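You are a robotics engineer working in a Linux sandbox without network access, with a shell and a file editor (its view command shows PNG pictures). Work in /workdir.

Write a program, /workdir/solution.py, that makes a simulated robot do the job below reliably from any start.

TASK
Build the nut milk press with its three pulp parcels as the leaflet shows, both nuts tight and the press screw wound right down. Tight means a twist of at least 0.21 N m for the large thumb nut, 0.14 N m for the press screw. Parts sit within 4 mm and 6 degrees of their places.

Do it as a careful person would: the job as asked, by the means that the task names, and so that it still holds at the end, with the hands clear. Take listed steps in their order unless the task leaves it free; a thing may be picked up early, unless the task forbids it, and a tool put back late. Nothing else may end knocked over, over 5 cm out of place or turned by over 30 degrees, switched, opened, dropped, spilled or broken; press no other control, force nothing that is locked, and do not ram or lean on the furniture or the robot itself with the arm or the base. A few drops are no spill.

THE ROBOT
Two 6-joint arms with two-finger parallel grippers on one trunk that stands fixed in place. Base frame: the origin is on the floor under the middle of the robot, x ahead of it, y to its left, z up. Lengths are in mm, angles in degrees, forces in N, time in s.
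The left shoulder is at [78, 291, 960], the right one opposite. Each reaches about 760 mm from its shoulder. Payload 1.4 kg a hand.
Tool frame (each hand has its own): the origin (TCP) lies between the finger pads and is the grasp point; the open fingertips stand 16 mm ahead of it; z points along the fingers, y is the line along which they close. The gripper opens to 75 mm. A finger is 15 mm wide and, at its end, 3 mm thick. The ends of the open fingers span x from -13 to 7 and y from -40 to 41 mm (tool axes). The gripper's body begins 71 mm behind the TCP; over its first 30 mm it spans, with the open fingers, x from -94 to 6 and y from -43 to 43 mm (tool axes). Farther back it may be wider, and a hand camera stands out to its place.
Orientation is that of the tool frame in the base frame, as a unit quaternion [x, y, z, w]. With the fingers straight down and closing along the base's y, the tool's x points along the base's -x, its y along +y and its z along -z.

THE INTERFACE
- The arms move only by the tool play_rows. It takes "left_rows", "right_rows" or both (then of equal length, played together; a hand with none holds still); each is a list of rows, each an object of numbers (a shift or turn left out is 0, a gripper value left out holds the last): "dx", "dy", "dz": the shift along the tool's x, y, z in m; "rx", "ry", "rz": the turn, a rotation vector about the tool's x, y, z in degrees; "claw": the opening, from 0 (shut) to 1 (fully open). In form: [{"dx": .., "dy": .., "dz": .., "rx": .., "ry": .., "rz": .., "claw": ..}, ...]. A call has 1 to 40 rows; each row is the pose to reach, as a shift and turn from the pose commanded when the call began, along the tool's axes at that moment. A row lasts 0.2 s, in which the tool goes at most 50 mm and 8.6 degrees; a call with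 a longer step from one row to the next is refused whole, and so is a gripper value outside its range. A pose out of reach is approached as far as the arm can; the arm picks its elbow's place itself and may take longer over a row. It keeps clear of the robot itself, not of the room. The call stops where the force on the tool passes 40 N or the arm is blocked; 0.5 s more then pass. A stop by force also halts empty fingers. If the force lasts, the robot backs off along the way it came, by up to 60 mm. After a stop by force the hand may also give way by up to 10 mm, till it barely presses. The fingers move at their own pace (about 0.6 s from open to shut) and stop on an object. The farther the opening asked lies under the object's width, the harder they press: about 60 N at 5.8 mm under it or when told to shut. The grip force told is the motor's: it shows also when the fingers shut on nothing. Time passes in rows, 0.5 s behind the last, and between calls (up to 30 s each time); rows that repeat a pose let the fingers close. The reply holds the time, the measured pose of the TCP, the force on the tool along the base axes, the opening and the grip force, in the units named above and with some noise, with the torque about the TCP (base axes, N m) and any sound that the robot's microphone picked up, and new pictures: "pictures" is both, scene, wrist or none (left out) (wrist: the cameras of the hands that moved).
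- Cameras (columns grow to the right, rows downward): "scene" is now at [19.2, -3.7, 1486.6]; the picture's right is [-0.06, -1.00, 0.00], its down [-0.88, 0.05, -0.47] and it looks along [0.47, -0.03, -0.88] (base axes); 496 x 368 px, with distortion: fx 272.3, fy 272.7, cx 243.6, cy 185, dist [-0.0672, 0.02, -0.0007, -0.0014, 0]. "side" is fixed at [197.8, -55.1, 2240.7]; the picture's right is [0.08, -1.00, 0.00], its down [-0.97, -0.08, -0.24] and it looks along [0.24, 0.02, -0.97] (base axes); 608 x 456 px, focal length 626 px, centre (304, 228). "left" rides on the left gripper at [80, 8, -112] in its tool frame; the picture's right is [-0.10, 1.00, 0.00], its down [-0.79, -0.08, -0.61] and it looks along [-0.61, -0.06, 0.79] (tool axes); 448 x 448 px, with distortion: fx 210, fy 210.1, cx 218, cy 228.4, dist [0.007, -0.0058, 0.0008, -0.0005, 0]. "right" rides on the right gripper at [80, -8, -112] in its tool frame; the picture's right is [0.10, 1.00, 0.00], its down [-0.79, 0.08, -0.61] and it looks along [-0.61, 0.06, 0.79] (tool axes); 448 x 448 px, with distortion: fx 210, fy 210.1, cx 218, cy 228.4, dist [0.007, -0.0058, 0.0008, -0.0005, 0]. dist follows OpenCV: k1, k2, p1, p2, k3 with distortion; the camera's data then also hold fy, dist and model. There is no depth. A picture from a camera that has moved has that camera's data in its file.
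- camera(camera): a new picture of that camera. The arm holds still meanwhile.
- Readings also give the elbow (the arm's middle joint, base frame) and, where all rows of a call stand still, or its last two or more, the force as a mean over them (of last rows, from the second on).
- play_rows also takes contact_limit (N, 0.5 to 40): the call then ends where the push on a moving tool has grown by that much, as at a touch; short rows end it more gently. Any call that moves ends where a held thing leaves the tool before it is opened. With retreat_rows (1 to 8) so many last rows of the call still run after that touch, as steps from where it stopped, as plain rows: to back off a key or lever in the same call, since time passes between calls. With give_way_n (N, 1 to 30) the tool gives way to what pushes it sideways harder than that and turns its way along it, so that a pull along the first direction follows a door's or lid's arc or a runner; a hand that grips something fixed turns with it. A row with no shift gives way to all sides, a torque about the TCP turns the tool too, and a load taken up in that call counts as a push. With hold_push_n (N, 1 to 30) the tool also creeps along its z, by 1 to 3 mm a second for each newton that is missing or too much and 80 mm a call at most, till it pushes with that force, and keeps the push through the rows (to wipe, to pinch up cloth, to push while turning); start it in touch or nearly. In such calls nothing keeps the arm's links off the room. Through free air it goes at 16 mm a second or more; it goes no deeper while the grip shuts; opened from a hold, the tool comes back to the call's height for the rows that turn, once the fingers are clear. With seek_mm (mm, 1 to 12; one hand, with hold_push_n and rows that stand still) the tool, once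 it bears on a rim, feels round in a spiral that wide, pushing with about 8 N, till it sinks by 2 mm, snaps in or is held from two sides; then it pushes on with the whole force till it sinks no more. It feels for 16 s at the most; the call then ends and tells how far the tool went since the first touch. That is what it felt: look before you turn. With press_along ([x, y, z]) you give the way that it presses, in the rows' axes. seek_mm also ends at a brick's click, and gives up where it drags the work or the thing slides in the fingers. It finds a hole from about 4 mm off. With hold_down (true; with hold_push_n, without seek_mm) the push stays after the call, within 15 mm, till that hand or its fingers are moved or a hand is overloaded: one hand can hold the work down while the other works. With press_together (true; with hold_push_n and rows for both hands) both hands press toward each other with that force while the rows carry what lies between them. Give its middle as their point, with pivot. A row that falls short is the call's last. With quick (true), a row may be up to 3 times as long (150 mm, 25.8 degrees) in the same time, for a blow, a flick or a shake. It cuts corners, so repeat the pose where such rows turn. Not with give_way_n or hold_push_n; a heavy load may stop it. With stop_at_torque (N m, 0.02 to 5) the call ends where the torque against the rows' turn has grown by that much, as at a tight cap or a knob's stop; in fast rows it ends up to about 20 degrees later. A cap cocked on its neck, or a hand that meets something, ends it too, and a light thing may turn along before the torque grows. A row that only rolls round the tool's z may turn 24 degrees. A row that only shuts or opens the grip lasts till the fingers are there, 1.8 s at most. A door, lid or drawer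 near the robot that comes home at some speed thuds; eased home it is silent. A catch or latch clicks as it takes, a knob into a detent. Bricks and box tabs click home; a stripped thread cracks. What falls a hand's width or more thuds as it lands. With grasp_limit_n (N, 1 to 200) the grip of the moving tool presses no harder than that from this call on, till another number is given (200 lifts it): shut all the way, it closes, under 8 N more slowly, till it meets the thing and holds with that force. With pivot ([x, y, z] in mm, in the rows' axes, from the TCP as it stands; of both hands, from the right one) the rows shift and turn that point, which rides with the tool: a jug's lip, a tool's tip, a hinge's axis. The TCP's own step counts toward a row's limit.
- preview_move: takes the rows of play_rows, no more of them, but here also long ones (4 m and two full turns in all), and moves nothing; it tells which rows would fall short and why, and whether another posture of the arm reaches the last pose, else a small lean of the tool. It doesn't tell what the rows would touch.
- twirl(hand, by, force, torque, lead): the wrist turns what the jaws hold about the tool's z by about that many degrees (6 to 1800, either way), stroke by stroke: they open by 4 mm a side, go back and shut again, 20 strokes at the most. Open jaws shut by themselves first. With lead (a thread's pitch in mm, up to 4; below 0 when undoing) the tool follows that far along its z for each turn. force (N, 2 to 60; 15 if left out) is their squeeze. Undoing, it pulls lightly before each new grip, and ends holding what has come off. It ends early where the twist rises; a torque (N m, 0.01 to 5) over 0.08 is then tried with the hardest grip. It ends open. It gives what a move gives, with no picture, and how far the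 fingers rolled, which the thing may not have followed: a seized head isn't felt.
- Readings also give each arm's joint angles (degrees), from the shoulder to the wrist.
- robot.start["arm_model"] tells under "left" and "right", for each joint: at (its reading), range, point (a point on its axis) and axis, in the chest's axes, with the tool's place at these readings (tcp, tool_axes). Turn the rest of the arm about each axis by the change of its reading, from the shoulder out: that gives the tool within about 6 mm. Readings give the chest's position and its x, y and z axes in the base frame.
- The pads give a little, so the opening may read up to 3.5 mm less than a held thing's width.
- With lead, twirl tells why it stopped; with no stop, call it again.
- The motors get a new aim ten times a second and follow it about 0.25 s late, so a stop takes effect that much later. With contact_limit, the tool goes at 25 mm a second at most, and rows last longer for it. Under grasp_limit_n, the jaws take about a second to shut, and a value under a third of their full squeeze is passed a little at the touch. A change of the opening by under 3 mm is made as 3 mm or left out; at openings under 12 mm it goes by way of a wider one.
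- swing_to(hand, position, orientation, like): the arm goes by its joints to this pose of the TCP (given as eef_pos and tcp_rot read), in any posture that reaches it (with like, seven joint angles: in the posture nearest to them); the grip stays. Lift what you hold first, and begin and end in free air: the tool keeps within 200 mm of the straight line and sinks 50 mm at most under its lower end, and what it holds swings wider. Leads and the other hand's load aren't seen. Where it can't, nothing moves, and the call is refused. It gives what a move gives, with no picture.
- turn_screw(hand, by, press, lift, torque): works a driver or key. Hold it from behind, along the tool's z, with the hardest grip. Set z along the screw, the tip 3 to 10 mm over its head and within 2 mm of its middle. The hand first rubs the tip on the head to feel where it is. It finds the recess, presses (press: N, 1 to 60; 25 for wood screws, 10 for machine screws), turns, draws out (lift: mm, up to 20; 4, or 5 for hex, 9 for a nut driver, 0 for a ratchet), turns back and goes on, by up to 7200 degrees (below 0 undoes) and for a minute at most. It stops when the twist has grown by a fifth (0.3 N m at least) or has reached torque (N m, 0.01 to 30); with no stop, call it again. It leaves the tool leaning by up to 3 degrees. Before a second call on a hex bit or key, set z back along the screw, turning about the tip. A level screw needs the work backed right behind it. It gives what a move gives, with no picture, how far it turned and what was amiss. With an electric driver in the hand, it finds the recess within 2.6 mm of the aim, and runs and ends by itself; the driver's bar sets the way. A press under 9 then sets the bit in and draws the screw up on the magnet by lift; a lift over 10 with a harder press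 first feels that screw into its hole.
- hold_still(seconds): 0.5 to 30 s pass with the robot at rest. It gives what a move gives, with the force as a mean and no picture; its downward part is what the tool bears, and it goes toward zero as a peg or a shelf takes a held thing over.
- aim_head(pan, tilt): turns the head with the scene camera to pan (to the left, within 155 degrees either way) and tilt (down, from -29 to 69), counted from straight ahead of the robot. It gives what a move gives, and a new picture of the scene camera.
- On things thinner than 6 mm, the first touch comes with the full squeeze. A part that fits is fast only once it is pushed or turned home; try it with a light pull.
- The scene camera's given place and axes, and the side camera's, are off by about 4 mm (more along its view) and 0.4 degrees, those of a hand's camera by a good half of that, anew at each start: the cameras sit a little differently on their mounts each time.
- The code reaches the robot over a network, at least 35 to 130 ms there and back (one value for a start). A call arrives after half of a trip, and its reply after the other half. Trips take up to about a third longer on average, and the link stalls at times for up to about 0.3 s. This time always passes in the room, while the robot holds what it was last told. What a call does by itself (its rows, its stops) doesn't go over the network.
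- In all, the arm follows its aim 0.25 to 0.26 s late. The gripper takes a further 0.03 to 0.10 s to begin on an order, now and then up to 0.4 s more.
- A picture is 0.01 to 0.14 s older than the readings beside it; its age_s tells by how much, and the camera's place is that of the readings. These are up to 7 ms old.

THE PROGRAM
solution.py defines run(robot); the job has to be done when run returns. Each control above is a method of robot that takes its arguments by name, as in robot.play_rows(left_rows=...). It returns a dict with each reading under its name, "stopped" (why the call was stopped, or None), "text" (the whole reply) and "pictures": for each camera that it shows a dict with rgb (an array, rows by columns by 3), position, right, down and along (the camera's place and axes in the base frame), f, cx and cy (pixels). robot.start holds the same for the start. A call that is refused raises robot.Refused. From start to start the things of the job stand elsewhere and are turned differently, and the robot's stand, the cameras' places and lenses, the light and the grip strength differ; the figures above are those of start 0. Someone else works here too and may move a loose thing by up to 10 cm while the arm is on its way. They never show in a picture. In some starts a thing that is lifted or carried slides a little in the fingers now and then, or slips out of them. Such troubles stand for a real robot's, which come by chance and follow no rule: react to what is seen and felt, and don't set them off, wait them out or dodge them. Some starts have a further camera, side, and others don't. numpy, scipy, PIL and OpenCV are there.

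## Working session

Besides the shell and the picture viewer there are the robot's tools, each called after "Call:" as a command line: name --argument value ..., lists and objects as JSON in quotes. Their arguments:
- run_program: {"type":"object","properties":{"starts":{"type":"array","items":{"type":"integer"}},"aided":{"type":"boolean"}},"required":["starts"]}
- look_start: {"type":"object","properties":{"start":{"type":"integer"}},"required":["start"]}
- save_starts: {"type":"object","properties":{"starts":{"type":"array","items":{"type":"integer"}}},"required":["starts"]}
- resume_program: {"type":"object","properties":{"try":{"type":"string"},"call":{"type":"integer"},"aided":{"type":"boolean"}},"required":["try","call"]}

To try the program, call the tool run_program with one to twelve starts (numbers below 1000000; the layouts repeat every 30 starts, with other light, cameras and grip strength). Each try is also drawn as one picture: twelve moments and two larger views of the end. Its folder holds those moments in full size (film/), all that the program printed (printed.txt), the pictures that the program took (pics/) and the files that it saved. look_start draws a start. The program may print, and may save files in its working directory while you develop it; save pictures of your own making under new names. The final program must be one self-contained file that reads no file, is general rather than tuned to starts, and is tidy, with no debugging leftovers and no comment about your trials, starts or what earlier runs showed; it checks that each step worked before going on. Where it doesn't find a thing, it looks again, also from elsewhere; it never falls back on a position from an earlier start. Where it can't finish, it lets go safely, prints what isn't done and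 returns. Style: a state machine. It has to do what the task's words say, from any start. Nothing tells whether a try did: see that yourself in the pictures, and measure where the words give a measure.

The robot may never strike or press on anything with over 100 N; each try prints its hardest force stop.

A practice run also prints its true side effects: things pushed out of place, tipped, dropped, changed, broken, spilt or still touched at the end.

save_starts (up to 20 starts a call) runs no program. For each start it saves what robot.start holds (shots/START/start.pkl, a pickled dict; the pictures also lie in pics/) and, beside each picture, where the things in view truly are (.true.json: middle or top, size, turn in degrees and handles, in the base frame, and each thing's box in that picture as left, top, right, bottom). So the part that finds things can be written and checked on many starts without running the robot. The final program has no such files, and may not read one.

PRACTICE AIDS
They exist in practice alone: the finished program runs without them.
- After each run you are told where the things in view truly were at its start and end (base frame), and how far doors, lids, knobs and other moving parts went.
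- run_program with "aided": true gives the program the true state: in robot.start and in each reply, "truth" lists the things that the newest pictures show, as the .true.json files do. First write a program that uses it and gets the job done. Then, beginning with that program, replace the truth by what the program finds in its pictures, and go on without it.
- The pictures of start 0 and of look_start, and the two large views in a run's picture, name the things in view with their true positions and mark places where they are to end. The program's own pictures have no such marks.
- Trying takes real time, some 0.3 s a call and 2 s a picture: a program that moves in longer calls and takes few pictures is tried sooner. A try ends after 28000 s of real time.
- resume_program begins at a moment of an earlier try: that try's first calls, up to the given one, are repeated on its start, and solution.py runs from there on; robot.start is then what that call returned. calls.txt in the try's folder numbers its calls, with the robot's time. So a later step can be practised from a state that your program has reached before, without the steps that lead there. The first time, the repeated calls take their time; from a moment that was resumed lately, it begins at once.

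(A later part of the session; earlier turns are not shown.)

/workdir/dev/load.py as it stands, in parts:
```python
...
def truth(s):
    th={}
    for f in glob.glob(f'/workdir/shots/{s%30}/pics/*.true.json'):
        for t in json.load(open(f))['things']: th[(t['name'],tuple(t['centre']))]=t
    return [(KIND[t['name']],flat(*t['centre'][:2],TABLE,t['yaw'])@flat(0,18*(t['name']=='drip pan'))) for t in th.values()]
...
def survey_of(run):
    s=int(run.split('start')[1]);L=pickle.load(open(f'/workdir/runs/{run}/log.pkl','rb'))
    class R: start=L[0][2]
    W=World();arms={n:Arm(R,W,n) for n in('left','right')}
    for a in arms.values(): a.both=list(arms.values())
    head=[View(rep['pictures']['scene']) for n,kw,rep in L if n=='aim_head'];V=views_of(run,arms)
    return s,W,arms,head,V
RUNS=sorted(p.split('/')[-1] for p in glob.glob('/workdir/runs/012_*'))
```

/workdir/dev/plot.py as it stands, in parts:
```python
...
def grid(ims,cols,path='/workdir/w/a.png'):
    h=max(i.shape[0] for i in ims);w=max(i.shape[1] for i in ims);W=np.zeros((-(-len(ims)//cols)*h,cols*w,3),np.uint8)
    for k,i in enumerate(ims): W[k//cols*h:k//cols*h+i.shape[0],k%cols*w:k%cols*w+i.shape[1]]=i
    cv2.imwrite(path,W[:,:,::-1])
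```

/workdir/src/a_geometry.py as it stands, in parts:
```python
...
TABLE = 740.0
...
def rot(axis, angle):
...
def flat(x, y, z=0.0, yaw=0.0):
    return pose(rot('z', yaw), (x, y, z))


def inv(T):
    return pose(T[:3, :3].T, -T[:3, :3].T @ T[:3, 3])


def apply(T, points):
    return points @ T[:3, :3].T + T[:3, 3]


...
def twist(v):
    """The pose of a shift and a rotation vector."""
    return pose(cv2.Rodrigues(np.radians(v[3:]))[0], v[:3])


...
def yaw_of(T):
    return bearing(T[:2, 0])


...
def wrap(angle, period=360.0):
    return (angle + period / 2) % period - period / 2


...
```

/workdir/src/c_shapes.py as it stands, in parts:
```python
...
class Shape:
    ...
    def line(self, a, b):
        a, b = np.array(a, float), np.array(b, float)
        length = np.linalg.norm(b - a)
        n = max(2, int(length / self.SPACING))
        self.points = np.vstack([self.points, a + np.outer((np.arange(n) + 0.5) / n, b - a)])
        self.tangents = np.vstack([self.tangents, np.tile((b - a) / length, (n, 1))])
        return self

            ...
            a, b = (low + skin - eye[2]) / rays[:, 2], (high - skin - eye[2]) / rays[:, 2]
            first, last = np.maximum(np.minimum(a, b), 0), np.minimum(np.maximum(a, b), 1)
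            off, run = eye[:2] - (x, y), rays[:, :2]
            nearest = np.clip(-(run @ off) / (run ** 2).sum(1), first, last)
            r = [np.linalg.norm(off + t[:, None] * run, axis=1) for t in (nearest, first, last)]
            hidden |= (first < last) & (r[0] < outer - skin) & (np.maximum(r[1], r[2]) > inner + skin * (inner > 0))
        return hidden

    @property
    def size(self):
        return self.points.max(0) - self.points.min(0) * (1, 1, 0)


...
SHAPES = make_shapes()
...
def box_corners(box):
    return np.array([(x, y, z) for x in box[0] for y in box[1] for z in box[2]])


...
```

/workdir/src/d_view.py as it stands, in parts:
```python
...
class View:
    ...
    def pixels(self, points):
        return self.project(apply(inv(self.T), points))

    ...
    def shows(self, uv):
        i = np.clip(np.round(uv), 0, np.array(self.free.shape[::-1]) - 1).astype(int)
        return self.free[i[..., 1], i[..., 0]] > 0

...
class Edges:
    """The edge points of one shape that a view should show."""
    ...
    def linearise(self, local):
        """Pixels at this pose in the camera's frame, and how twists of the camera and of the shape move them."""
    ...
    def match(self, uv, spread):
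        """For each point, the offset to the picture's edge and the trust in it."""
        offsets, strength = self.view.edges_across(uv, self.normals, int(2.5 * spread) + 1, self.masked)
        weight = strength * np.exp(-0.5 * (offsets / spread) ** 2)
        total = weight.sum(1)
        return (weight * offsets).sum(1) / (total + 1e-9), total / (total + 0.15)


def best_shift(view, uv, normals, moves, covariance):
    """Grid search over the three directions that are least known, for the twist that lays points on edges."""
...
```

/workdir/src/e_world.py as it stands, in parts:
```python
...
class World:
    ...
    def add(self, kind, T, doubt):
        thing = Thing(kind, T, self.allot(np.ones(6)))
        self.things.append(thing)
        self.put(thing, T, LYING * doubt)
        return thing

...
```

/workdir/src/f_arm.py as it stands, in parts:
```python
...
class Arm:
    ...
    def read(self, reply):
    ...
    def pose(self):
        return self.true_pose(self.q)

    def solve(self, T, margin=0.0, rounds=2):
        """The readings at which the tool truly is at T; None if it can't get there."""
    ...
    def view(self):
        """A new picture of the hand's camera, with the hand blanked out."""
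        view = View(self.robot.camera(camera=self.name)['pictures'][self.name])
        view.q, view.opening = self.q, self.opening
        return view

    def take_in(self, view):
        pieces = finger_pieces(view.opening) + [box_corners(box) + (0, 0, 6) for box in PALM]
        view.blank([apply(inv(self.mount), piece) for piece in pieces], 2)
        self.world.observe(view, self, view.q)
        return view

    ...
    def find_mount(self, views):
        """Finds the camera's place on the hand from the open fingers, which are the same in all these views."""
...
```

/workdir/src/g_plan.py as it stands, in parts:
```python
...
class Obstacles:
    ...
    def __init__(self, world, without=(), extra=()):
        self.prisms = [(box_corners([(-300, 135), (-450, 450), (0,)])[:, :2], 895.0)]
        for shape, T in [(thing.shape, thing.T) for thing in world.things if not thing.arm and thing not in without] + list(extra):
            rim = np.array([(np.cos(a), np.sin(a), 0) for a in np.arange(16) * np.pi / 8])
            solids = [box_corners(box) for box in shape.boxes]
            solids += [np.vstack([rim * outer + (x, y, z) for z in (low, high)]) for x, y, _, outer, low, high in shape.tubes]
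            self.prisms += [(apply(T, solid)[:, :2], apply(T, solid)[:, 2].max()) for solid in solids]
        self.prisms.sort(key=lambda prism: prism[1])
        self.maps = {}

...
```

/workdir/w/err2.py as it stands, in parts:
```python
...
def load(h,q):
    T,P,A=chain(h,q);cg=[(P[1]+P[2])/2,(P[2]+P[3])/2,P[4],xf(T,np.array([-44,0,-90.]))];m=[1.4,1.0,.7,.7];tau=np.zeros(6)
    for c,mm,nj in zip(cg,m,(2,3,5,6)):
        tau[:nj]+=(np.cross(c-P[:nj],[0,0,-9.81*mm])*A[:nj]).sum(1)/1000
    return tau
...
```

View /workdir/w/a.png

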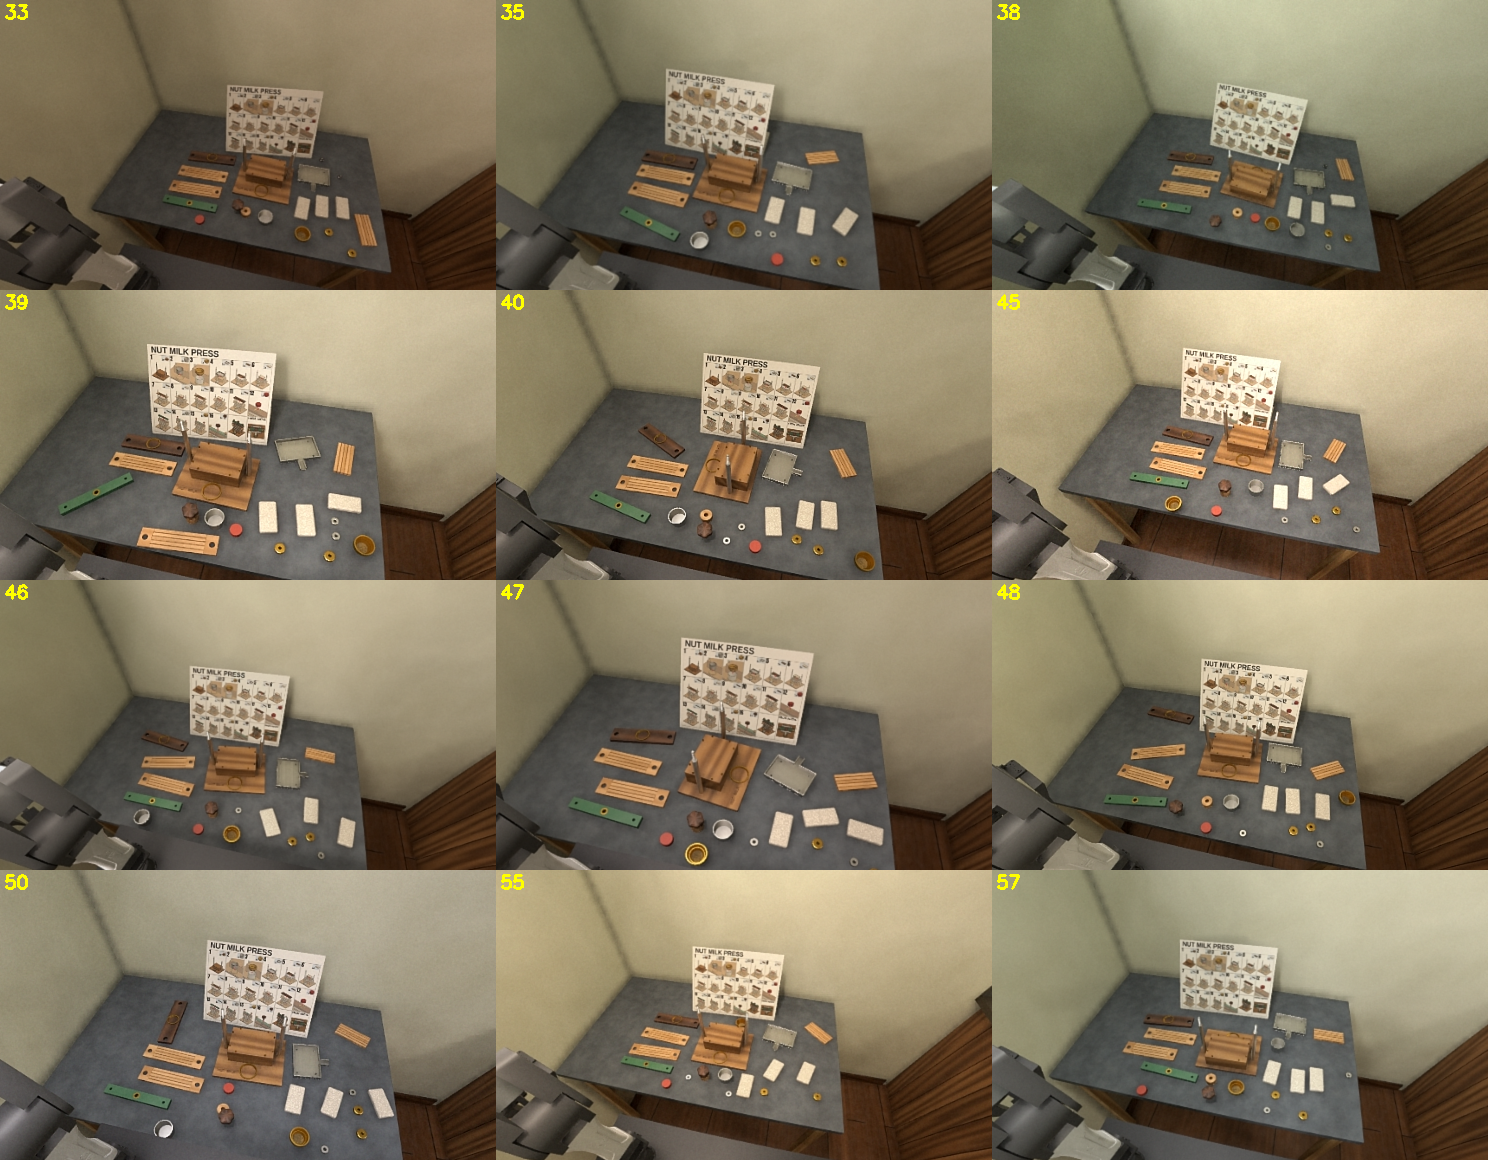

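```bash
cd /workdir && cat > dev/t_col.py <<'EOF'
exec(open('/workdir/dev/load.py').read())
out={}
def feats(view):
    X,Y=np.meshgrid(np.arange(280,720,5.),np.arange(-300,700,5.));uv=view.pixels(np.c_[X.ravel(),Y.ravel(),0*X.ravel()+TABLE]);ok=view.shows(uv)
    img=np.log(view.smooth+6);c=img[uv[ok,1].round().astype(int),uv[ok,0].round().astype(int)]
    M=np.array([[1/3,1/3,1/3],[1,0,-1],[-.5,1,-.5]]).T;c=c@M;m=np.median(c,0)
    for k in range(5): w=np.exp(-.5*(((c-m)/(.25,.1,.05))**2).sum(1));m=w@c/w.sum()
    return img@M-m,m
for run in RUNS:
    s,W,arms,head,V=survey_of(run)
    for k,T in truth(s): W.add(k,T,.7)
    for a in arms.values():
        vs=[v for v in V if v.arm is a];a.find_mount(vs)
        for v in vs: a.take_in(v)
    for v in head+V:
        F,m=feats(v)
        for t in W.things:
            sz=t.shape.size;z=sz[2] if t.kind not in('base','pan') else 14 if t.kind=='base' else 4
            g=np.array([(x,y,z) for x in np.linspace(-.35,.35,7)*sz[0] for y in np.linspace(-.3,.3,5)*(sz[1] if t.kind!='pan' else 96)])
            uv=v.pixels(apply(t.T,g))
            if v.shows(uv).all(): out.setdefault((t.kind,v in head),[]).append(F[uv[:,1].round().astype(int),uv[:,0].round().astype(int)].mean(0))
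    print(s,feats(head[0])[1],[feats(v)[1] for v in V[1:8:6]],{n:a.errors[6:12] for n,a in arms.items()})
for k in sorted(out):
    a=np.array(out[k]);print(k,len(a),*['%5.2f %5.2f %5.2f |'%tuple(np.percentile(a[:,i],[5,50,95])) for i in range(3)])
EOF
time python dev/t_col.py
```

```text
33 [4.14 0.16 0.01] [array([4.35, 0.12, 0.01]), array([4.46, 0.11, 0.01])] {'left': array([ 0.04,  0.54, -0.34,  1.14, -0.56, -1.89]), 'right': array([ 0.64, -1.6 , -1.42, -1.29, -1.44, -1.79])}
35 [4.37 0.06 0.03] [array([4.37, 0.09, 0.05]), array([4.6 , 0.08, 0.05])] {'left': array([-0.32, -0.31,  1.18,  1.77, -2.23, -0.82]), 'right': array([-0.51,  0.42, -0.22,  1.55,  2.95,  2.18])}
38 [4.34 0.02 0.06] [array([4.41, 0.1 , 0.04]), array([4.7 , 0.12, 0.03])] {'left': array([-0.46, -0.18, -1.24,  0.14,  0.87, -1.3 ]), 'right': array([-0.04, -0.08,  0.11,  2.56, -1.07, -1.25])}
39 [4.6  0.08 0.01] [array([4.56, 0.03, 0.02]), array([4.62, 0.01, 0.02])] {'left': array([-0.36, -0.66, -0.31, -1.97,  1.15,  3.82]), 'right': array([ 0.76,  1.07, -2.42,  1.01,  0.35, -0.21])}
40 [4.54 0.11 0.02] [array([4.62, 0.09, 0.01]), array([4.61, 0.09, 0.03])] {'left': array([-0.48,  0.2 ,  0.44,  3.5 ,  1.25, -2.31]), 'right': array([ 0.23,  1.6 , -1.19,  0.19,  1.7 ,  1.47])}
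45 [4.74 0.1  0.01] [array([4.96, 0.01, 0.01]), array([4.81, 0.1 , 0.  ])] {'left': array([-0.27,  0.47, -0.04,  2.3 ,  0.45, -2.38]), 'right': array([-0.14, -1.02, -0.29, -1.02,  1.37,  1.27])}
46 [4.43 0.08 0.02] [array([4.51, 0.08, 0.01]), array([4.51, 0.02, 0.02])] {'left': array([-0.56, -0.13, -0.81, -1.06,  0.79, -2.78]), 'right': array([-0.02,  0.61, -0.95,  2.27,  0.95,  2.35])}
47 [4.49 0.06 0.01] [array([ 4.45, -0.  ,  0.03]), array([ 4.57, -0.04,  0.02])] {'left': array([-0.31, -0.16, -0.02,  2.21,  0.28,  0.94]), 'right': array([-0.74,  0.53, -0.91,  1.14,  3.32, -2.77])}
48 [4.46 0.09 0.03] [array([4.49, 0.16, 0.05]), array([4.51, 0.11, 0.04])] {'left': array([ 0.25,  0.03, -0.17,  2.43, -0.81,  3.52]), 'right': array([ 0.48,  0.15, -0.99, -2.21, -1.51, -0.55])}
50 [ 4.55 -0.03 -0.01] [array([ 4.53,  0.01, -0.01]), array([ 4.72, -0.06,  0.  ])] {'left': array([-0.37, -0.49, -0.15, -1.96,  1.15, -0.78]), 'right': array([-0.27,  0.59, -0.59, -0.78,  1.7 ,  0.66])}
55 [4.65 0.14 0.02] [array([4.7 , 0.08, 0.03]), array([4.88, 0.13, 0.03])] {'left': array([ 0.86, -0.22, -0.78, -0.5 , -3.52,  0.24]), 'right': array([ 0.52, -0.17, -0.19,  0.53, -1.57, -1.37])}
57 [ 4.55 -0.01  0.02] [array([4.64, 0.04, 0.02]), array([4.79, 0.04, 0.03])] {'left': array([ 0.44,  0.11, -0.03,  1.16, -0.84, -3.77]), 'right': array([-0.02, -0.17, -0.11,  1.36, -0.19,  0.81])}
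('bar', False) 31 -0.06  0.02  0.17 |  0.01  0.09  0.12 |  0.22  0.28  0.32 |
('bar', True) 12 -0.06  0.07  0.15 |  0.03  0.07  0.10 |  0.25  0.27  0.29 |
('base', False) 24 -0.19 -0.04  0.15 |  0.75  0.81  0.87 |  0.05  0.06  0.08 |
('base', True) 12 -0.04  0.00  0.13 |  0.74  0.82  0.85 |  0.05  0.06  0.06 |
('block', False) 48  0.01  0.15  0.32 |  0.36  0.85  1.04 | -0.29 -0.27 -0.12 |
('block', True) 12  0.06  0.16  0.26 |  0.70  0.77  0.88 | -0.28 -0.25 -0.23 |
('board', False) 32 -0.48 -0.24 -0.03 |  0.06  0.59  0.64 | -0.03 -0.01  0.01 |
('board', True) 12 -0.39 -0.31 -0.21 |  0.53  0.58  0.62 | -0.01 -0.01  0.00 |
('collar', False) 97 -0.05  0.27  0.73 | -0.02  0.10  0.16 | -0.02  0.01  0.03 |
('collar', True) 24 -0.01  0.32  0.53 | -0.02  0.06  0.11 | -0.01  0.01  0.02 |
('cup', False) 46 -0.28  0.21  0.68 |  0.05  0.13  0.20 | -0.00  0.01  0.03 |
('cup', True) 12  0.30  0.44  0.62 |  0.06  0.09  0.13 | -0.00  0.00  0.01 |
('nut', False) 46 -0.19  0.02  0.40 |  0.09  1.06  1.20 |  0.02  0.28  0.33 |
('nut', True) 12 -0.08  0.05  0.18 |  0.58  0.87  0.94 |  0.14  0.21  0.23 |
('pan', False) 41  0.24  0.42  0.57 |  0.11  0.17  0.21 |  0.02  0.04  0.05 |
('pan', True) 12  0.40  0.44  0.51 |  0.16  0.18  0.20 |  0.03  0.04  0.04 |
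('parcel', False) 135  0.44  0.76  0.86 | -0.01  0.15  0.19 | -0.00  0.02  0.03 |
('parcel', True) 36  0.68  0.82  0.90 |  0.10  0.17  0.19 |  0.01  0.01  0.03 |
('rack', False) 64  0.07  0.40  0.53 |  0.38  0.67  0.72 |  0.02  0.06  0.08 |
('rack', True) 24  0.36  0.43  0.49 |  0.61  0.66  0.69 |  0.05  0.06  0.07 |
('short rack', False) 40  0.21  0.35  0.50 |  0.39  0.70  0.73 |  0.04  0.06  0.09 |
('short rack', True) 12  0.31  0.39  0.52 |  0.64  0.69  0.71 |  0.05  0.06  0.06 |
('sieve', False) 41 -0.64 -0.41 -0.14 |  1.08  1.53  1.80 |  0.26  0.40  0.48 |
('sieve', True) 12 -0.40 -0.14 -0.02 |  0.96  1.16  1.40 |  0.21  0.26  0.34 |
real	1m1.694s
user	1m19.769s
sys	0m0.780s
```

```bash
cd /workdir && cat > dev/t_x.py <<'EOF'
exec(open('/workdir/dev/load.py').read())
ims=[]
for run in ('012_start33','012_start38','012_start57'):
    s,W,arms,head,V=survey_of(run)
    for v in V[7:11]: ims.append((255*(v.rgb[:330]/255.)**.75).astype(np.uint8))
grid(ims,4)
EOF
python dev/t_x.py
```

```text
(no output)
```

View /workdir/w/a.png

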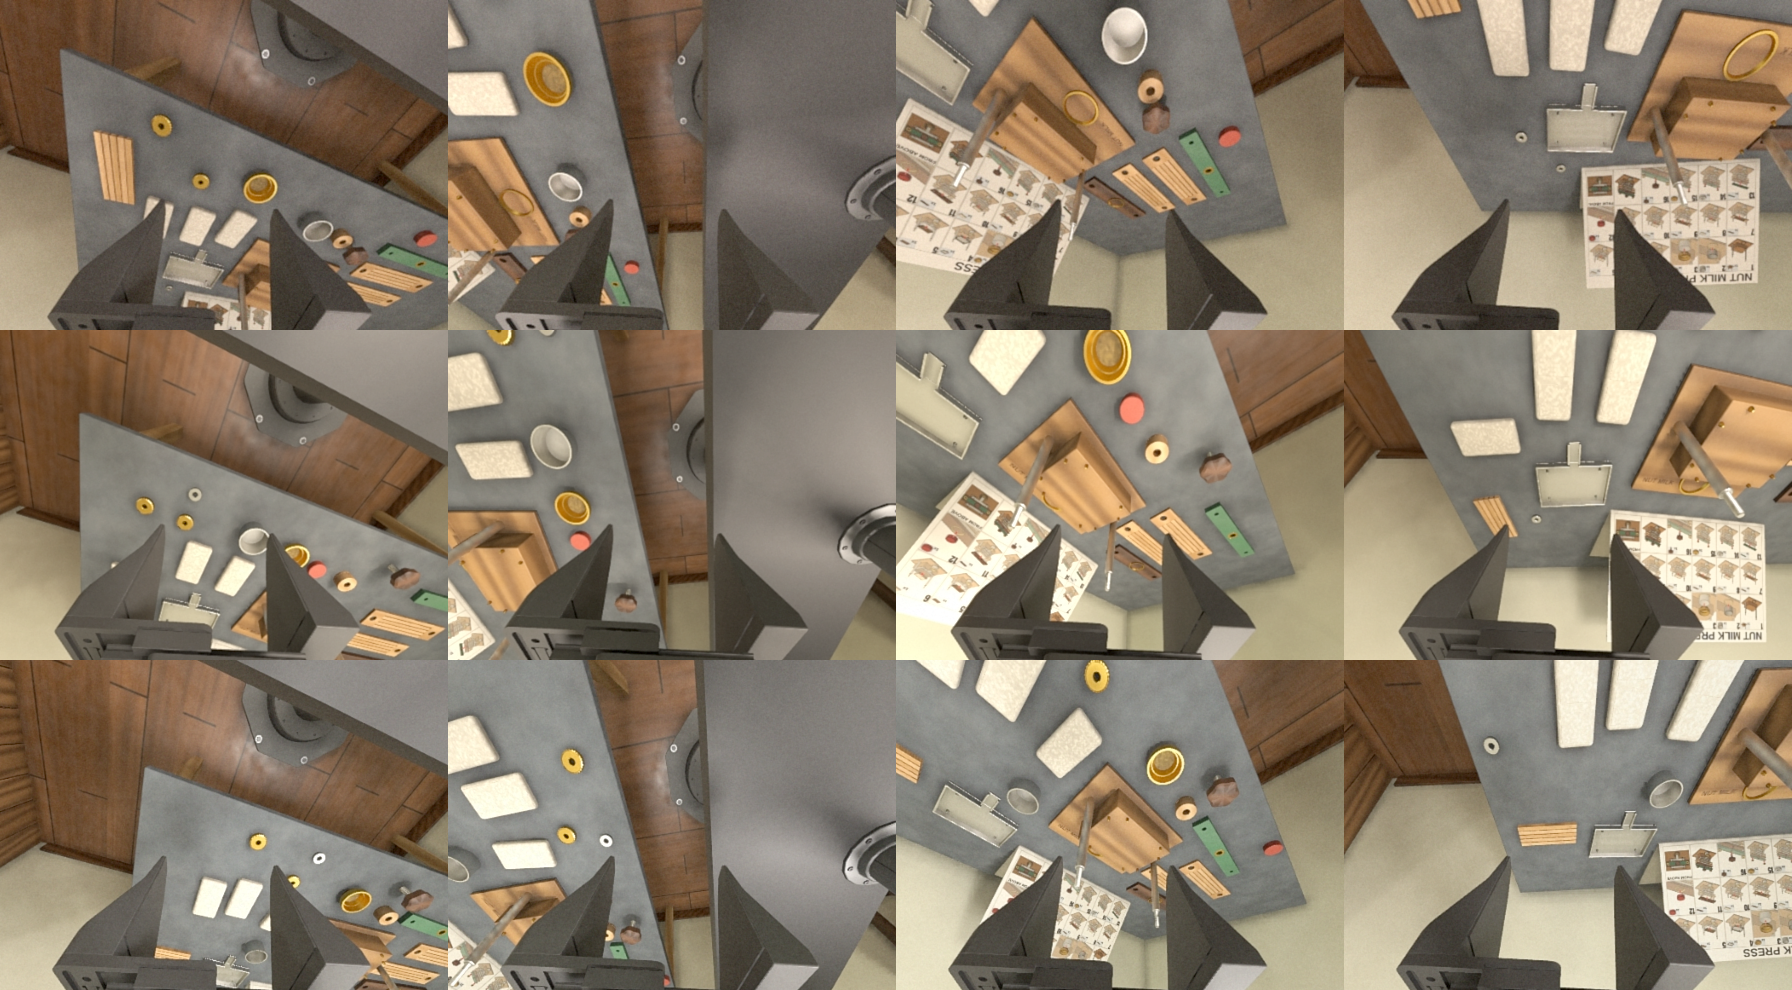

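```bash
cd /workdir && cat > src/d_wfind.py <<'EOF'


# ------------------------------------------------------------------ finding parts by colour and outline

class Look:
    """How many there are of a part, its outline at some height, and its tint against the table's."""

    def __init__(self, count, length, width, height, tint, spread):
        self.count, self.length, self.width, self.height = count, length, width, height
        self.tint, self.spread = np.float32(tint), np.float32(spread)


BEECH = (0.38, 0.67, 0.06), (0.4, 0.2, 0.07)
WALNUT = (-0.25, 0.55, -0.01), (0.35, 0.2, 0.06)
BRASS = (-0.1, 1.25, 0.31), (0.7, 0.5, 0.15)
STEEL = (0.55, 0.1, 0.01), (0.5, 0.12, 0.06)
LOOKS = {                               # large ones first; a width of 0 stands for a round part
    'base': Look(1, 240, 195, 20, (0, 0.81, 0.06), (0.6, 0.2, 0.08)),
    'rack': Look(2, 226, 56, 6, *BEECH),
    'board': Look(1, 226, 56, 8, *WALNUT),
    'bar': Look(1, 232, 34, 10, (0.04, 0.08, 0.28), (0.4, 0.15, 0.1)),
    'short rack': Look(1, 128, 56, 7, *BEECH),
    'parcel': Look(3, 100, 52, 12, (0.8, 0.16, 0.02), (0.22, 0.12, 0.06)),
    'pan': Look(1, 140, 96, 8, (0.43, 0.17, 0.04), (0.25, 0.1, 0.05)),
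    'sieve': Look(1, 57, 0, 15, *BRASS),
    'cup': Look(1, 55, 0, 18, *STEEL),
    'block': Look(1, 36, 0, 10, (0.15, 0.8, -0.26), (0.45, 0.35, 0.1)),
    'screw': Look(1, 46, 0, 43, *WALNUT),
    'holder': Look(1, 38, 0, 18, (0.3, 0.72, 0.06), (0.5, 0.2, 0.07)),
    'nut': Look(2, 30, 0, 10, *BRASS),
    'collar': Look(2, 22, 0, 5, *STEEL),
}


class Chart:
    """A view redrawn from above, as lightness, warmth and greenness against those of the table."""
    CELL, CORNER, CELLS = 2.5, np.array([140.0, -600.0]), (340, 640)
    GRID = CORNER + CELL * np.stack(np.meshgrid(*map(np.arange, CELLS), indexing='ij'), 2).reshape(-1, 2)
    AXES = np.float32([[1 / 3, 1, -0.5], [1 / 3, 0, 1], [1 / 3, -1, -0.5]])

    def __init__(self, view, table=None):
        self.view, self.tints = view, np.log(view.smooth + 6) @ self.AXES
        tints, seen = self.layer(0)
        middle = (np.abs(self.GRID - (500, 200)) < (230, 500)).all(1).reshape(self.CELLS)
        grey = seen & (middle if table is None else table) & (np.abs(tints[..., 1:] - (0.07, 0.02)) < (0.25, 0.08)).all(2)
        self.usable = grey.sum() > 300
        if self.usable:
            self.tints -= np.percentile(tints[grey], 40, axis=0).astype(np.float32)
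            for _ in range(3):
                weight = np.exp(-0.5 * np.square(self.tints / np.float32([0.16, 0.09, 0.05])).sum(2)) * view.free
                sums = cv2.resize(np.dstack([self.tints * weight[..., None], weight]), None, fx=0.125, fy=0.125, interpolation=cv2.INTER_AREA)
                sums = cv2.resize(cv2.GaussianBlur(sums, (0, 0), 2.5), weight.shape[::-1])
                self.tints -= sums[..., :3] / (sums[..., 3:] + 0.03)

    def layer(self, height):
        uv = self.view.pixels(np.c_[self.GRID, np.full(len(self.GRID), TABLE + height)]).reshape(*self.CELLS, 2).astype(np.float32)
        return cv2.remap(self.tints, uv, None, cv2.INTER_LINEAR), self.view.shows(uv)

    def cell(self, xy):
        return tuple(np.clip(np.round((xy - self.CORNER) / self.CELL), 0, np.subtract(self.CELLS, 1)).astype(int).T)

    @staticmethod
    def bare(tints):
        lightness = np.where(tints[..., 0] > 0, 0.13, 0.3)
        return np.exp(-0.5 * ((tints[..., 0] / lightness) ** 2 + (tints[..., 1] / 0.12) ** 2 + (tints[..., 2] / 0.06) ** 2))

    def table(self):
        """The cells within the outline of the table's top, without those that the leaflet covers."""
        tints, seen = self.layer(0)
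        hulls = []
        for likeness in (self.bare(tints), self.likeness(LOOKS['parcel'], tints)):
            cells = (likeness > 0.5) & seen & (hulls[0] if hulls else True)
            cells = cv2.morphologyEx(cells.astype(np.uint8), cv2.MORPH_OPEN, np.ones((2, 2) if hulls else (7, 7)))
            outline = max(cv2.findContours(cells, cv2.RETR_EXTERNAL, cv2.CHAIN_APPROX_SIMPLE)[0], key=cv2.contourArea)
            hulls.append(cv2.fillConvexPoly(np.zeros_like(cells), cv2.convexHull(outline), 1) > 0)
        return hulls[0] & ~hulls[1]

    @staticmethod
    def likeness(look, tints):
        return np.exp(-0.5 * np.square((tints - look.tint) / look.spread).sum(-1))

    def stencil(self, look, yaw):
        """Weights that average over a part's outline, and against that over a band round it."""
        n = int((np.hypot(look.length, look.width) / 2 + 16) / self.CELL)
        x, y = np.moveaxis(np.abs(np.stack(np.mgrid[-n:n + 1, -n:n + 1], 2) * self.CELL @ rot('z', yaw)[:2, :2]), 2, 0)
        out = np.maximum(x - look.length / 2, y - look.width / 2) if look.width else np.hypot(x, y) - look.length / 2
        inside, band = np.clip(0.5 - out / 3, 0, 1), (out > 4) & (out < 13)
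        return np.float32(inside / inside.sum() - band / band.sum()) / 2

    def candidates(self, kind, allowed, taken):
        """Scores (1 at best) and poses at which the part may lie, the best first."""
        look = LOOKS[kind]
        tints, seen = self.layer(look.height)
        like, bare = self.likeness(look, tints), self.bare(tints)
        vote = np.float32((like - bare) / (like + bare + 0.06) * seen)
        for corners in taken:
            eye = self.view.T[:3, 3]
            xy = eye[:2] + (corners - eye)[:, :2] * ((eye[2] - TABLE - look.height) / np.maximum(eye[2] - corners[:, 2:], 20))
            cv2.fillConvexPoly(vote, cv2.convexHull(np.int32((xy - self.CORNER) / self.CELL + 0.5)[:, ::-1].copy()), -0.4)
        yaws = np.arange(0, 180, 5 if look.width else 180)
        scores = np.array([cv2.filter2D(vote, -1, self.stencil(look, yaw), borderType=cv2.BORDER_CONSTANT) for yaw in yaws])
        score = scores.max(0) * allowed
        peaks = (score > 0.3) & (score == cv2.dilate(score, np.ones((2 * int((look.width or look.length) / 2 / self.CELL) + 1,) * 2)))
        return sorted(((score[i, j], flat(*(self.CORNER + self.CELL * np.array([i, j])), TABLE, yaws[scores[:, i, j].argmax()]))
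                       for i, j in np.argwhere(peaks)), key=lambda found: -found[0])


def settle(view, kind, T, blockers):
    """Lays a part's edges on those in the picture; gives how well they match, and the pose."""
    shape = SHAPES[kind]
    prior = np.diag(np.square(np.array([5, 5, 0.01, 0.01, 0.01, 3 if shape.period else 0.01]) * (1.8 if kind == 'base' else 1)))
    for spread in (None, 1.6, 1.2, 0.9, 0.8):
        edges = Edges(view, shape, T, [(shape, T)] + blockers)
        if len(edges) < 8:
            return 0, T
        uv, _, moves = edges.linearise(inv(view.T) @ T)
        if spread is None:
            T = T @ twist(best_shift(view, uv, edges.normals, moves, prior))
        else:
            offsets, trust = edges.match(uv, spread)
            T = T @ twist(np.linalg.solve(np.linalg.inv(prior) + moves.T @ (moves * trust[:, None]), moves.T @ (trust * offsets)))
    return trust.mean(), T
EOF
python - <<'EOF'
import re
p='/workdir/src/c_shapes.py';s=open(p).read()
s=s.replace('''    @property
    def size(self):''','''    def pieces(self, T):
        """The corners of its boxes and tubes, when it stands at T."""
        rim = np.array([(np.cos(a), np.sin(a), 0) for a in np.arange(16) * np.pi / 8])
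        tubes = [np.vstack([rim * outer + (x, y, z) for z in (low, high)]) for x, y, _, outer, low, high in self.tubes]
        return [apply(T, corners) for corners in [box_corners(box) for box in self.boxes] + tubes]

    @property
    def size(self):''')
open(p,'w').write(s)
p='/workdir/src/g_plan.py';s=open(p).read()
a=s.index("            rim = np.array");b=s.index("        self.prisms.sort")
s=s[:a]+"            self.prisms += [(corners[:, :2], corners[:, 2].max()) for corners in shape.pieces(T)]\n"+s[b:]
open(p,'w').write(s)
EOF
cat > dev/t_det.py <<'EOF'
exec(open('/workdir/dev/load.py').read())
ims=[]
for run in RUNS:
    s,W,arms,head,V=survey_of(run);v=head[0];t0=time.time()
    ch=Chart(v);tab=ch.table();found=[];tr=truth(s);line=[]
    for kind,look in LOOKS.items():
        c=ch.candidates(kind,tab,[p for k,T in found for p in SHAPES[k].pieces(T)]);txt=''
        for i,(sc,T) in enumerate(c[:look.count+1]):
            bl=[(SHAPES[k],U) for k,U in found]
            res=sorted((settle(v,kind,T@flat(0,0,0,y),bl) for y in ((0,90,180,270) if kind=='base' else (0,180) if kind=='pan' else (0,))),key=lambda r:-r[0]);q,T=res[0]
            e=min([(np.linalg.norm(T[:2,3]-U[:2,3]),wrap(yaw_of(T)-yaw_of(U),SHAPES[k].period) if SHAPES[k].period else 0) for k,U in tr if k==kind]+[(99,0)])
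            txt+=' %s%d/%d'%('!' if i>=look.count else '',sc*100,q*100)+('(%d)'%(res[1][0]*100) if len(res)>1 else '')+('' if e[0]<10 and abs(e[1])<4 or kind in('screw','holder') else '[%d,%d]'%e)
            if i<look.count: found.append((kind,T))
        line.append(kind[:4]+txt)
    print(s,'%.1fs'%(time.time()-t0),'|'.join(line))
    t,_=ch.layer(0);im=np.uint8(np.clip(t*(100,100,300)+(100,60,120),0,255));im[~tab]//=2;ims.append(im[::-1,::-1][40:].copy())
grid(ims[:6],3)
EOF
python dev/t_det.py
```

```text
33 9.5s base 68/79(67) !51/60(58)[99,0]|rack 66/83[99,0] 65/85 !60/85|boar 34/78[99,0] !33/48[99,0]|bar 75/85|shor 71/83 !46/70[99,0]|parc 92/81 92/82 91/84 !57/75[99,0]|pan 79/82(75)|siev 72/84 !50/69[99,0]|cup 61/81 !34/62[99,0]|bloc 70/81 !45/79[99,0]|scre 64/79 !57/71|hold 74/56 !72/55|nut 82/84[99,0] 40/81[99,0] !38/81[99,0]|coll 35/61[99,0] 35/61[99,0] !30/55[99,0]
35 13.0s base 67/76(63) !51/53(52)[99,0]|rack 74/85 65/81[86,0] !63/84|boar 59/53[99,0] !52/52[99,0]|bar 78/83 !35/55[99,0]|shor 59/82 !57/79[99,0]|parc 91/83 91/84 91/83 !56/59[99,0]|pan 79/77(72) !43/48(43)[99,0]|siev 77/83 !46/78[99,0]|cup 63/80 !32/65[99,0]|bloc 80/81 !48/75[99,0]|scre 67/83 !42/37|hold 69/48 !68/47|nut 85/84[88,0] 40/80[99,0] !31/42[99,0]|coll 62/85 61/85 !40/66[99,0]
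38 12.0s base 84/80(63) !53/57(55)[99,0]|rack 69/85 65/85 !64/84[99,0]|boar 69/82 !35/42[99,0]|bar 69/84|shor 62/83 !47/66[99,0]|parc 92/83 91/83 90/81 !44/69[99,0]|pan 74/82(76)|siev 76/81 !53/42[99,0]|cup 57/82 !33/68[99,0]|bloc 71/80 !54/78[99,0]|scre 83/83 !72/62|hold 71/54 !71/57|nut 82/77[72,0] 44/81[99,0] !42/81[99,0]|coll 47/84 33/64[99,0]
39 13.2s base 45/55(55)[99,0] !37/58(57)[99,0]|rack 66/73[24,0] 34/57[99,0] !33/62[99,0]|boar 30/57[99,0] !30/57[99,0]|bar 47/84|shor 37/64[99,0] !31/56[99,0]|parc|pan|siev 31/71[99,0]|cup|bloc|scre 36/57|hold 33/61 !32/75|nut 42/49[99,0] 32/74[99,0]|coll
40 15.3s base 81/82(63) !53/56(55)[99,0]|rack 79/85 75/84 !69/85[99,0]|boar 78/84 !47/59[99,0]|bar 83/85 !32/63[99,0]|shor 74/83 !45/65[99,0]|parc 91/80 90/81 90/82 !52/59[99,0]|pan 83/83(77) !36/47(44)[99,0]|siev 76/77 !41/56[99,0]|cup 54/82 !32/65[99,0]|bloc 87/83 !44/53[99,0]|scre 71/81 !56/61|hold 74/83 !66/52|nut 88/85[63,0] 87/85|coll 64/86 61/86 !38/67[99,0]
45 9.8s base 67/83(70) !51/62(61)[99,0]|rack 75/85 70/84 !66/85[94,-6]|boar 73/84 !43/61[99,0]|bar 71/85|shor 80/85[10,0] !43/66[99,0]|parc 90/81[10,-1] 89/81 87/83 !47/72[99,0]|pan 79/84(81) !31/78(77)[99,0]|siev 67/85 !42/79[99,0]|cup 52/82 !31/76[99,0]|bloc 80/84 !47/78[99,0]|scre 68/85 !43/59|hold 67/53 !67/64|nut 84/84[78,0] 43/80[99,0]|coll 53/86 45/79[99,0] !42/85[10,0]
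46 12.1s base 69/76(58) !51/53(52)[99,0]|rack 77/85 70/84[99,0] !68/84|boar 40/77[99,0] !32/45[99,0]|bar 81/84|shor 65/83 !46/63[99,0]|parc 91/81 91/82 91/83 !48/65[99,0]|pan 79/82(73) !43/47(46)[99,0]|siev 77/85 !47/75[99,0]|cup 51/80 !33/61[99,0]|bloc 85/82 !49/75[86,0]|scre 68/83 !41/49|hold 67/53 !67/52|nut 86/84[59,0] 47/57[99,0] !36/49[99,0]|coll 64/86 58/85 !37/71[99,0]
47 12.4s base 76/82(62)[14,0] !52/47(46)[99,0]|rack 82/84[13,0] 77/84[15,0] !65/83[99,0]|boar 72/82[15,0] !34/54[99,0]|bar 82/85[10,0]|shor 79/81[17,1] !47/61[99,0]|parc 91/77[14,0] 90/82[12,0] 90/73[15,-1] !55/71[99,0]|pan 83/83(75)[15,1]|siev 77/84[12,0] !47/69[99,0]|cup 63/80[10,0]|bloc 87/81[10,0] !49/74[90,0]|scre 68/83 !42/43|hold 63/45 !60/50|nut 88/80[99,0] 48/56[99,0] !39/51[99,0]|coll 64/85[12,0] 49/84[13,0] !34/67[99,0]
48 13.8s base 68/82(69) !46/52(49)[99,0]|rack 77/85 64/84 !62/85[99,0]|boar 63/83 !36/59[99,0]|bar 75/85|shor 72/84 !47/64[99,0]|parc 92/81 92/84 91/83 !50/72[99,0]|pan 77/83(79)|siev 65/79 !52/57[99,0]|cup 64/82 !32/71[99,0]|bloc 82/82 !49/74[99,0]|scre 79/79 !73/50|hold 74/78 !72/55|nut 85/85 85/84[62,0] !31/76[99,0]|coll 67/86 62/85 !50/72[99,0]
50 13.7s base 68/80(64) !50/56(53)[99,0]|rack 78/85 76/85 !69/85[99,0]|boar 76/84 !36/54[99,0]|bar 78/84 !33/51[99,0]|shor 66/82[12,0] !48/68[99,0]|parc 91/82 91/83 90/74 !50/69[99,0]|pan 82/83(77) !44/50(48)[99,0]|siev 83/83 !46/74[99,0]|cup 52/76 !32/47[99,0]|bloc 78/83 !44/52[99,0]|scre 66/81 !43/57|hold 67/58 !65/61|nut 87/83[69,0] 44/65[99,0] !43/76[99,0]|coll 57/85 50/85 !39/73[99,0]
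55 12.1s base 66/80(67) !49/60(59)[99,0]|rack 66/85 64/85 !60/85[99,0]|boar 64/81|bar 71/85|shor 60/83[10,0] !44/75[99,0]|parc 90/84 90/83 89/84 !51/65[99,0]|pan 79/82(80)|siev 55/75[17,0] !40/47[99,0]|cup 61/82 !32/67[99,0]|bloc 70/82 !45/77[99,0]|scre 60/78 !47/59|hold 75/55 !71/56|nut 82/84[99,0] 37/77[99,0] !33/73[99,0]|coll 64/85 62/83 !47/71[99,0]
57 10.4s base 84/82(61) !48/56(51)[99,0]|rack 73/84 69/84 !67/82[95,3]|boar 73/80 !31/67[99,0]|bar 74/85 !49/65[61,0]|shor 62/82 !46/68[99,0]|parc 91/82 91/81 91/83 !53/75[99,0]|pan 79/83(79)|siev 76/84 !46/55[94,0]|cup 57/81 !35/56[99,0]|bloc 66/79 !45/50[99,0]|scre 70/81 !59/60|hold 72/56 !69/52|nut 86/84[99,0] 41/79[99,0] !39/79[99,0]|coll 64/86 60/82 !34/58[99,0]
```

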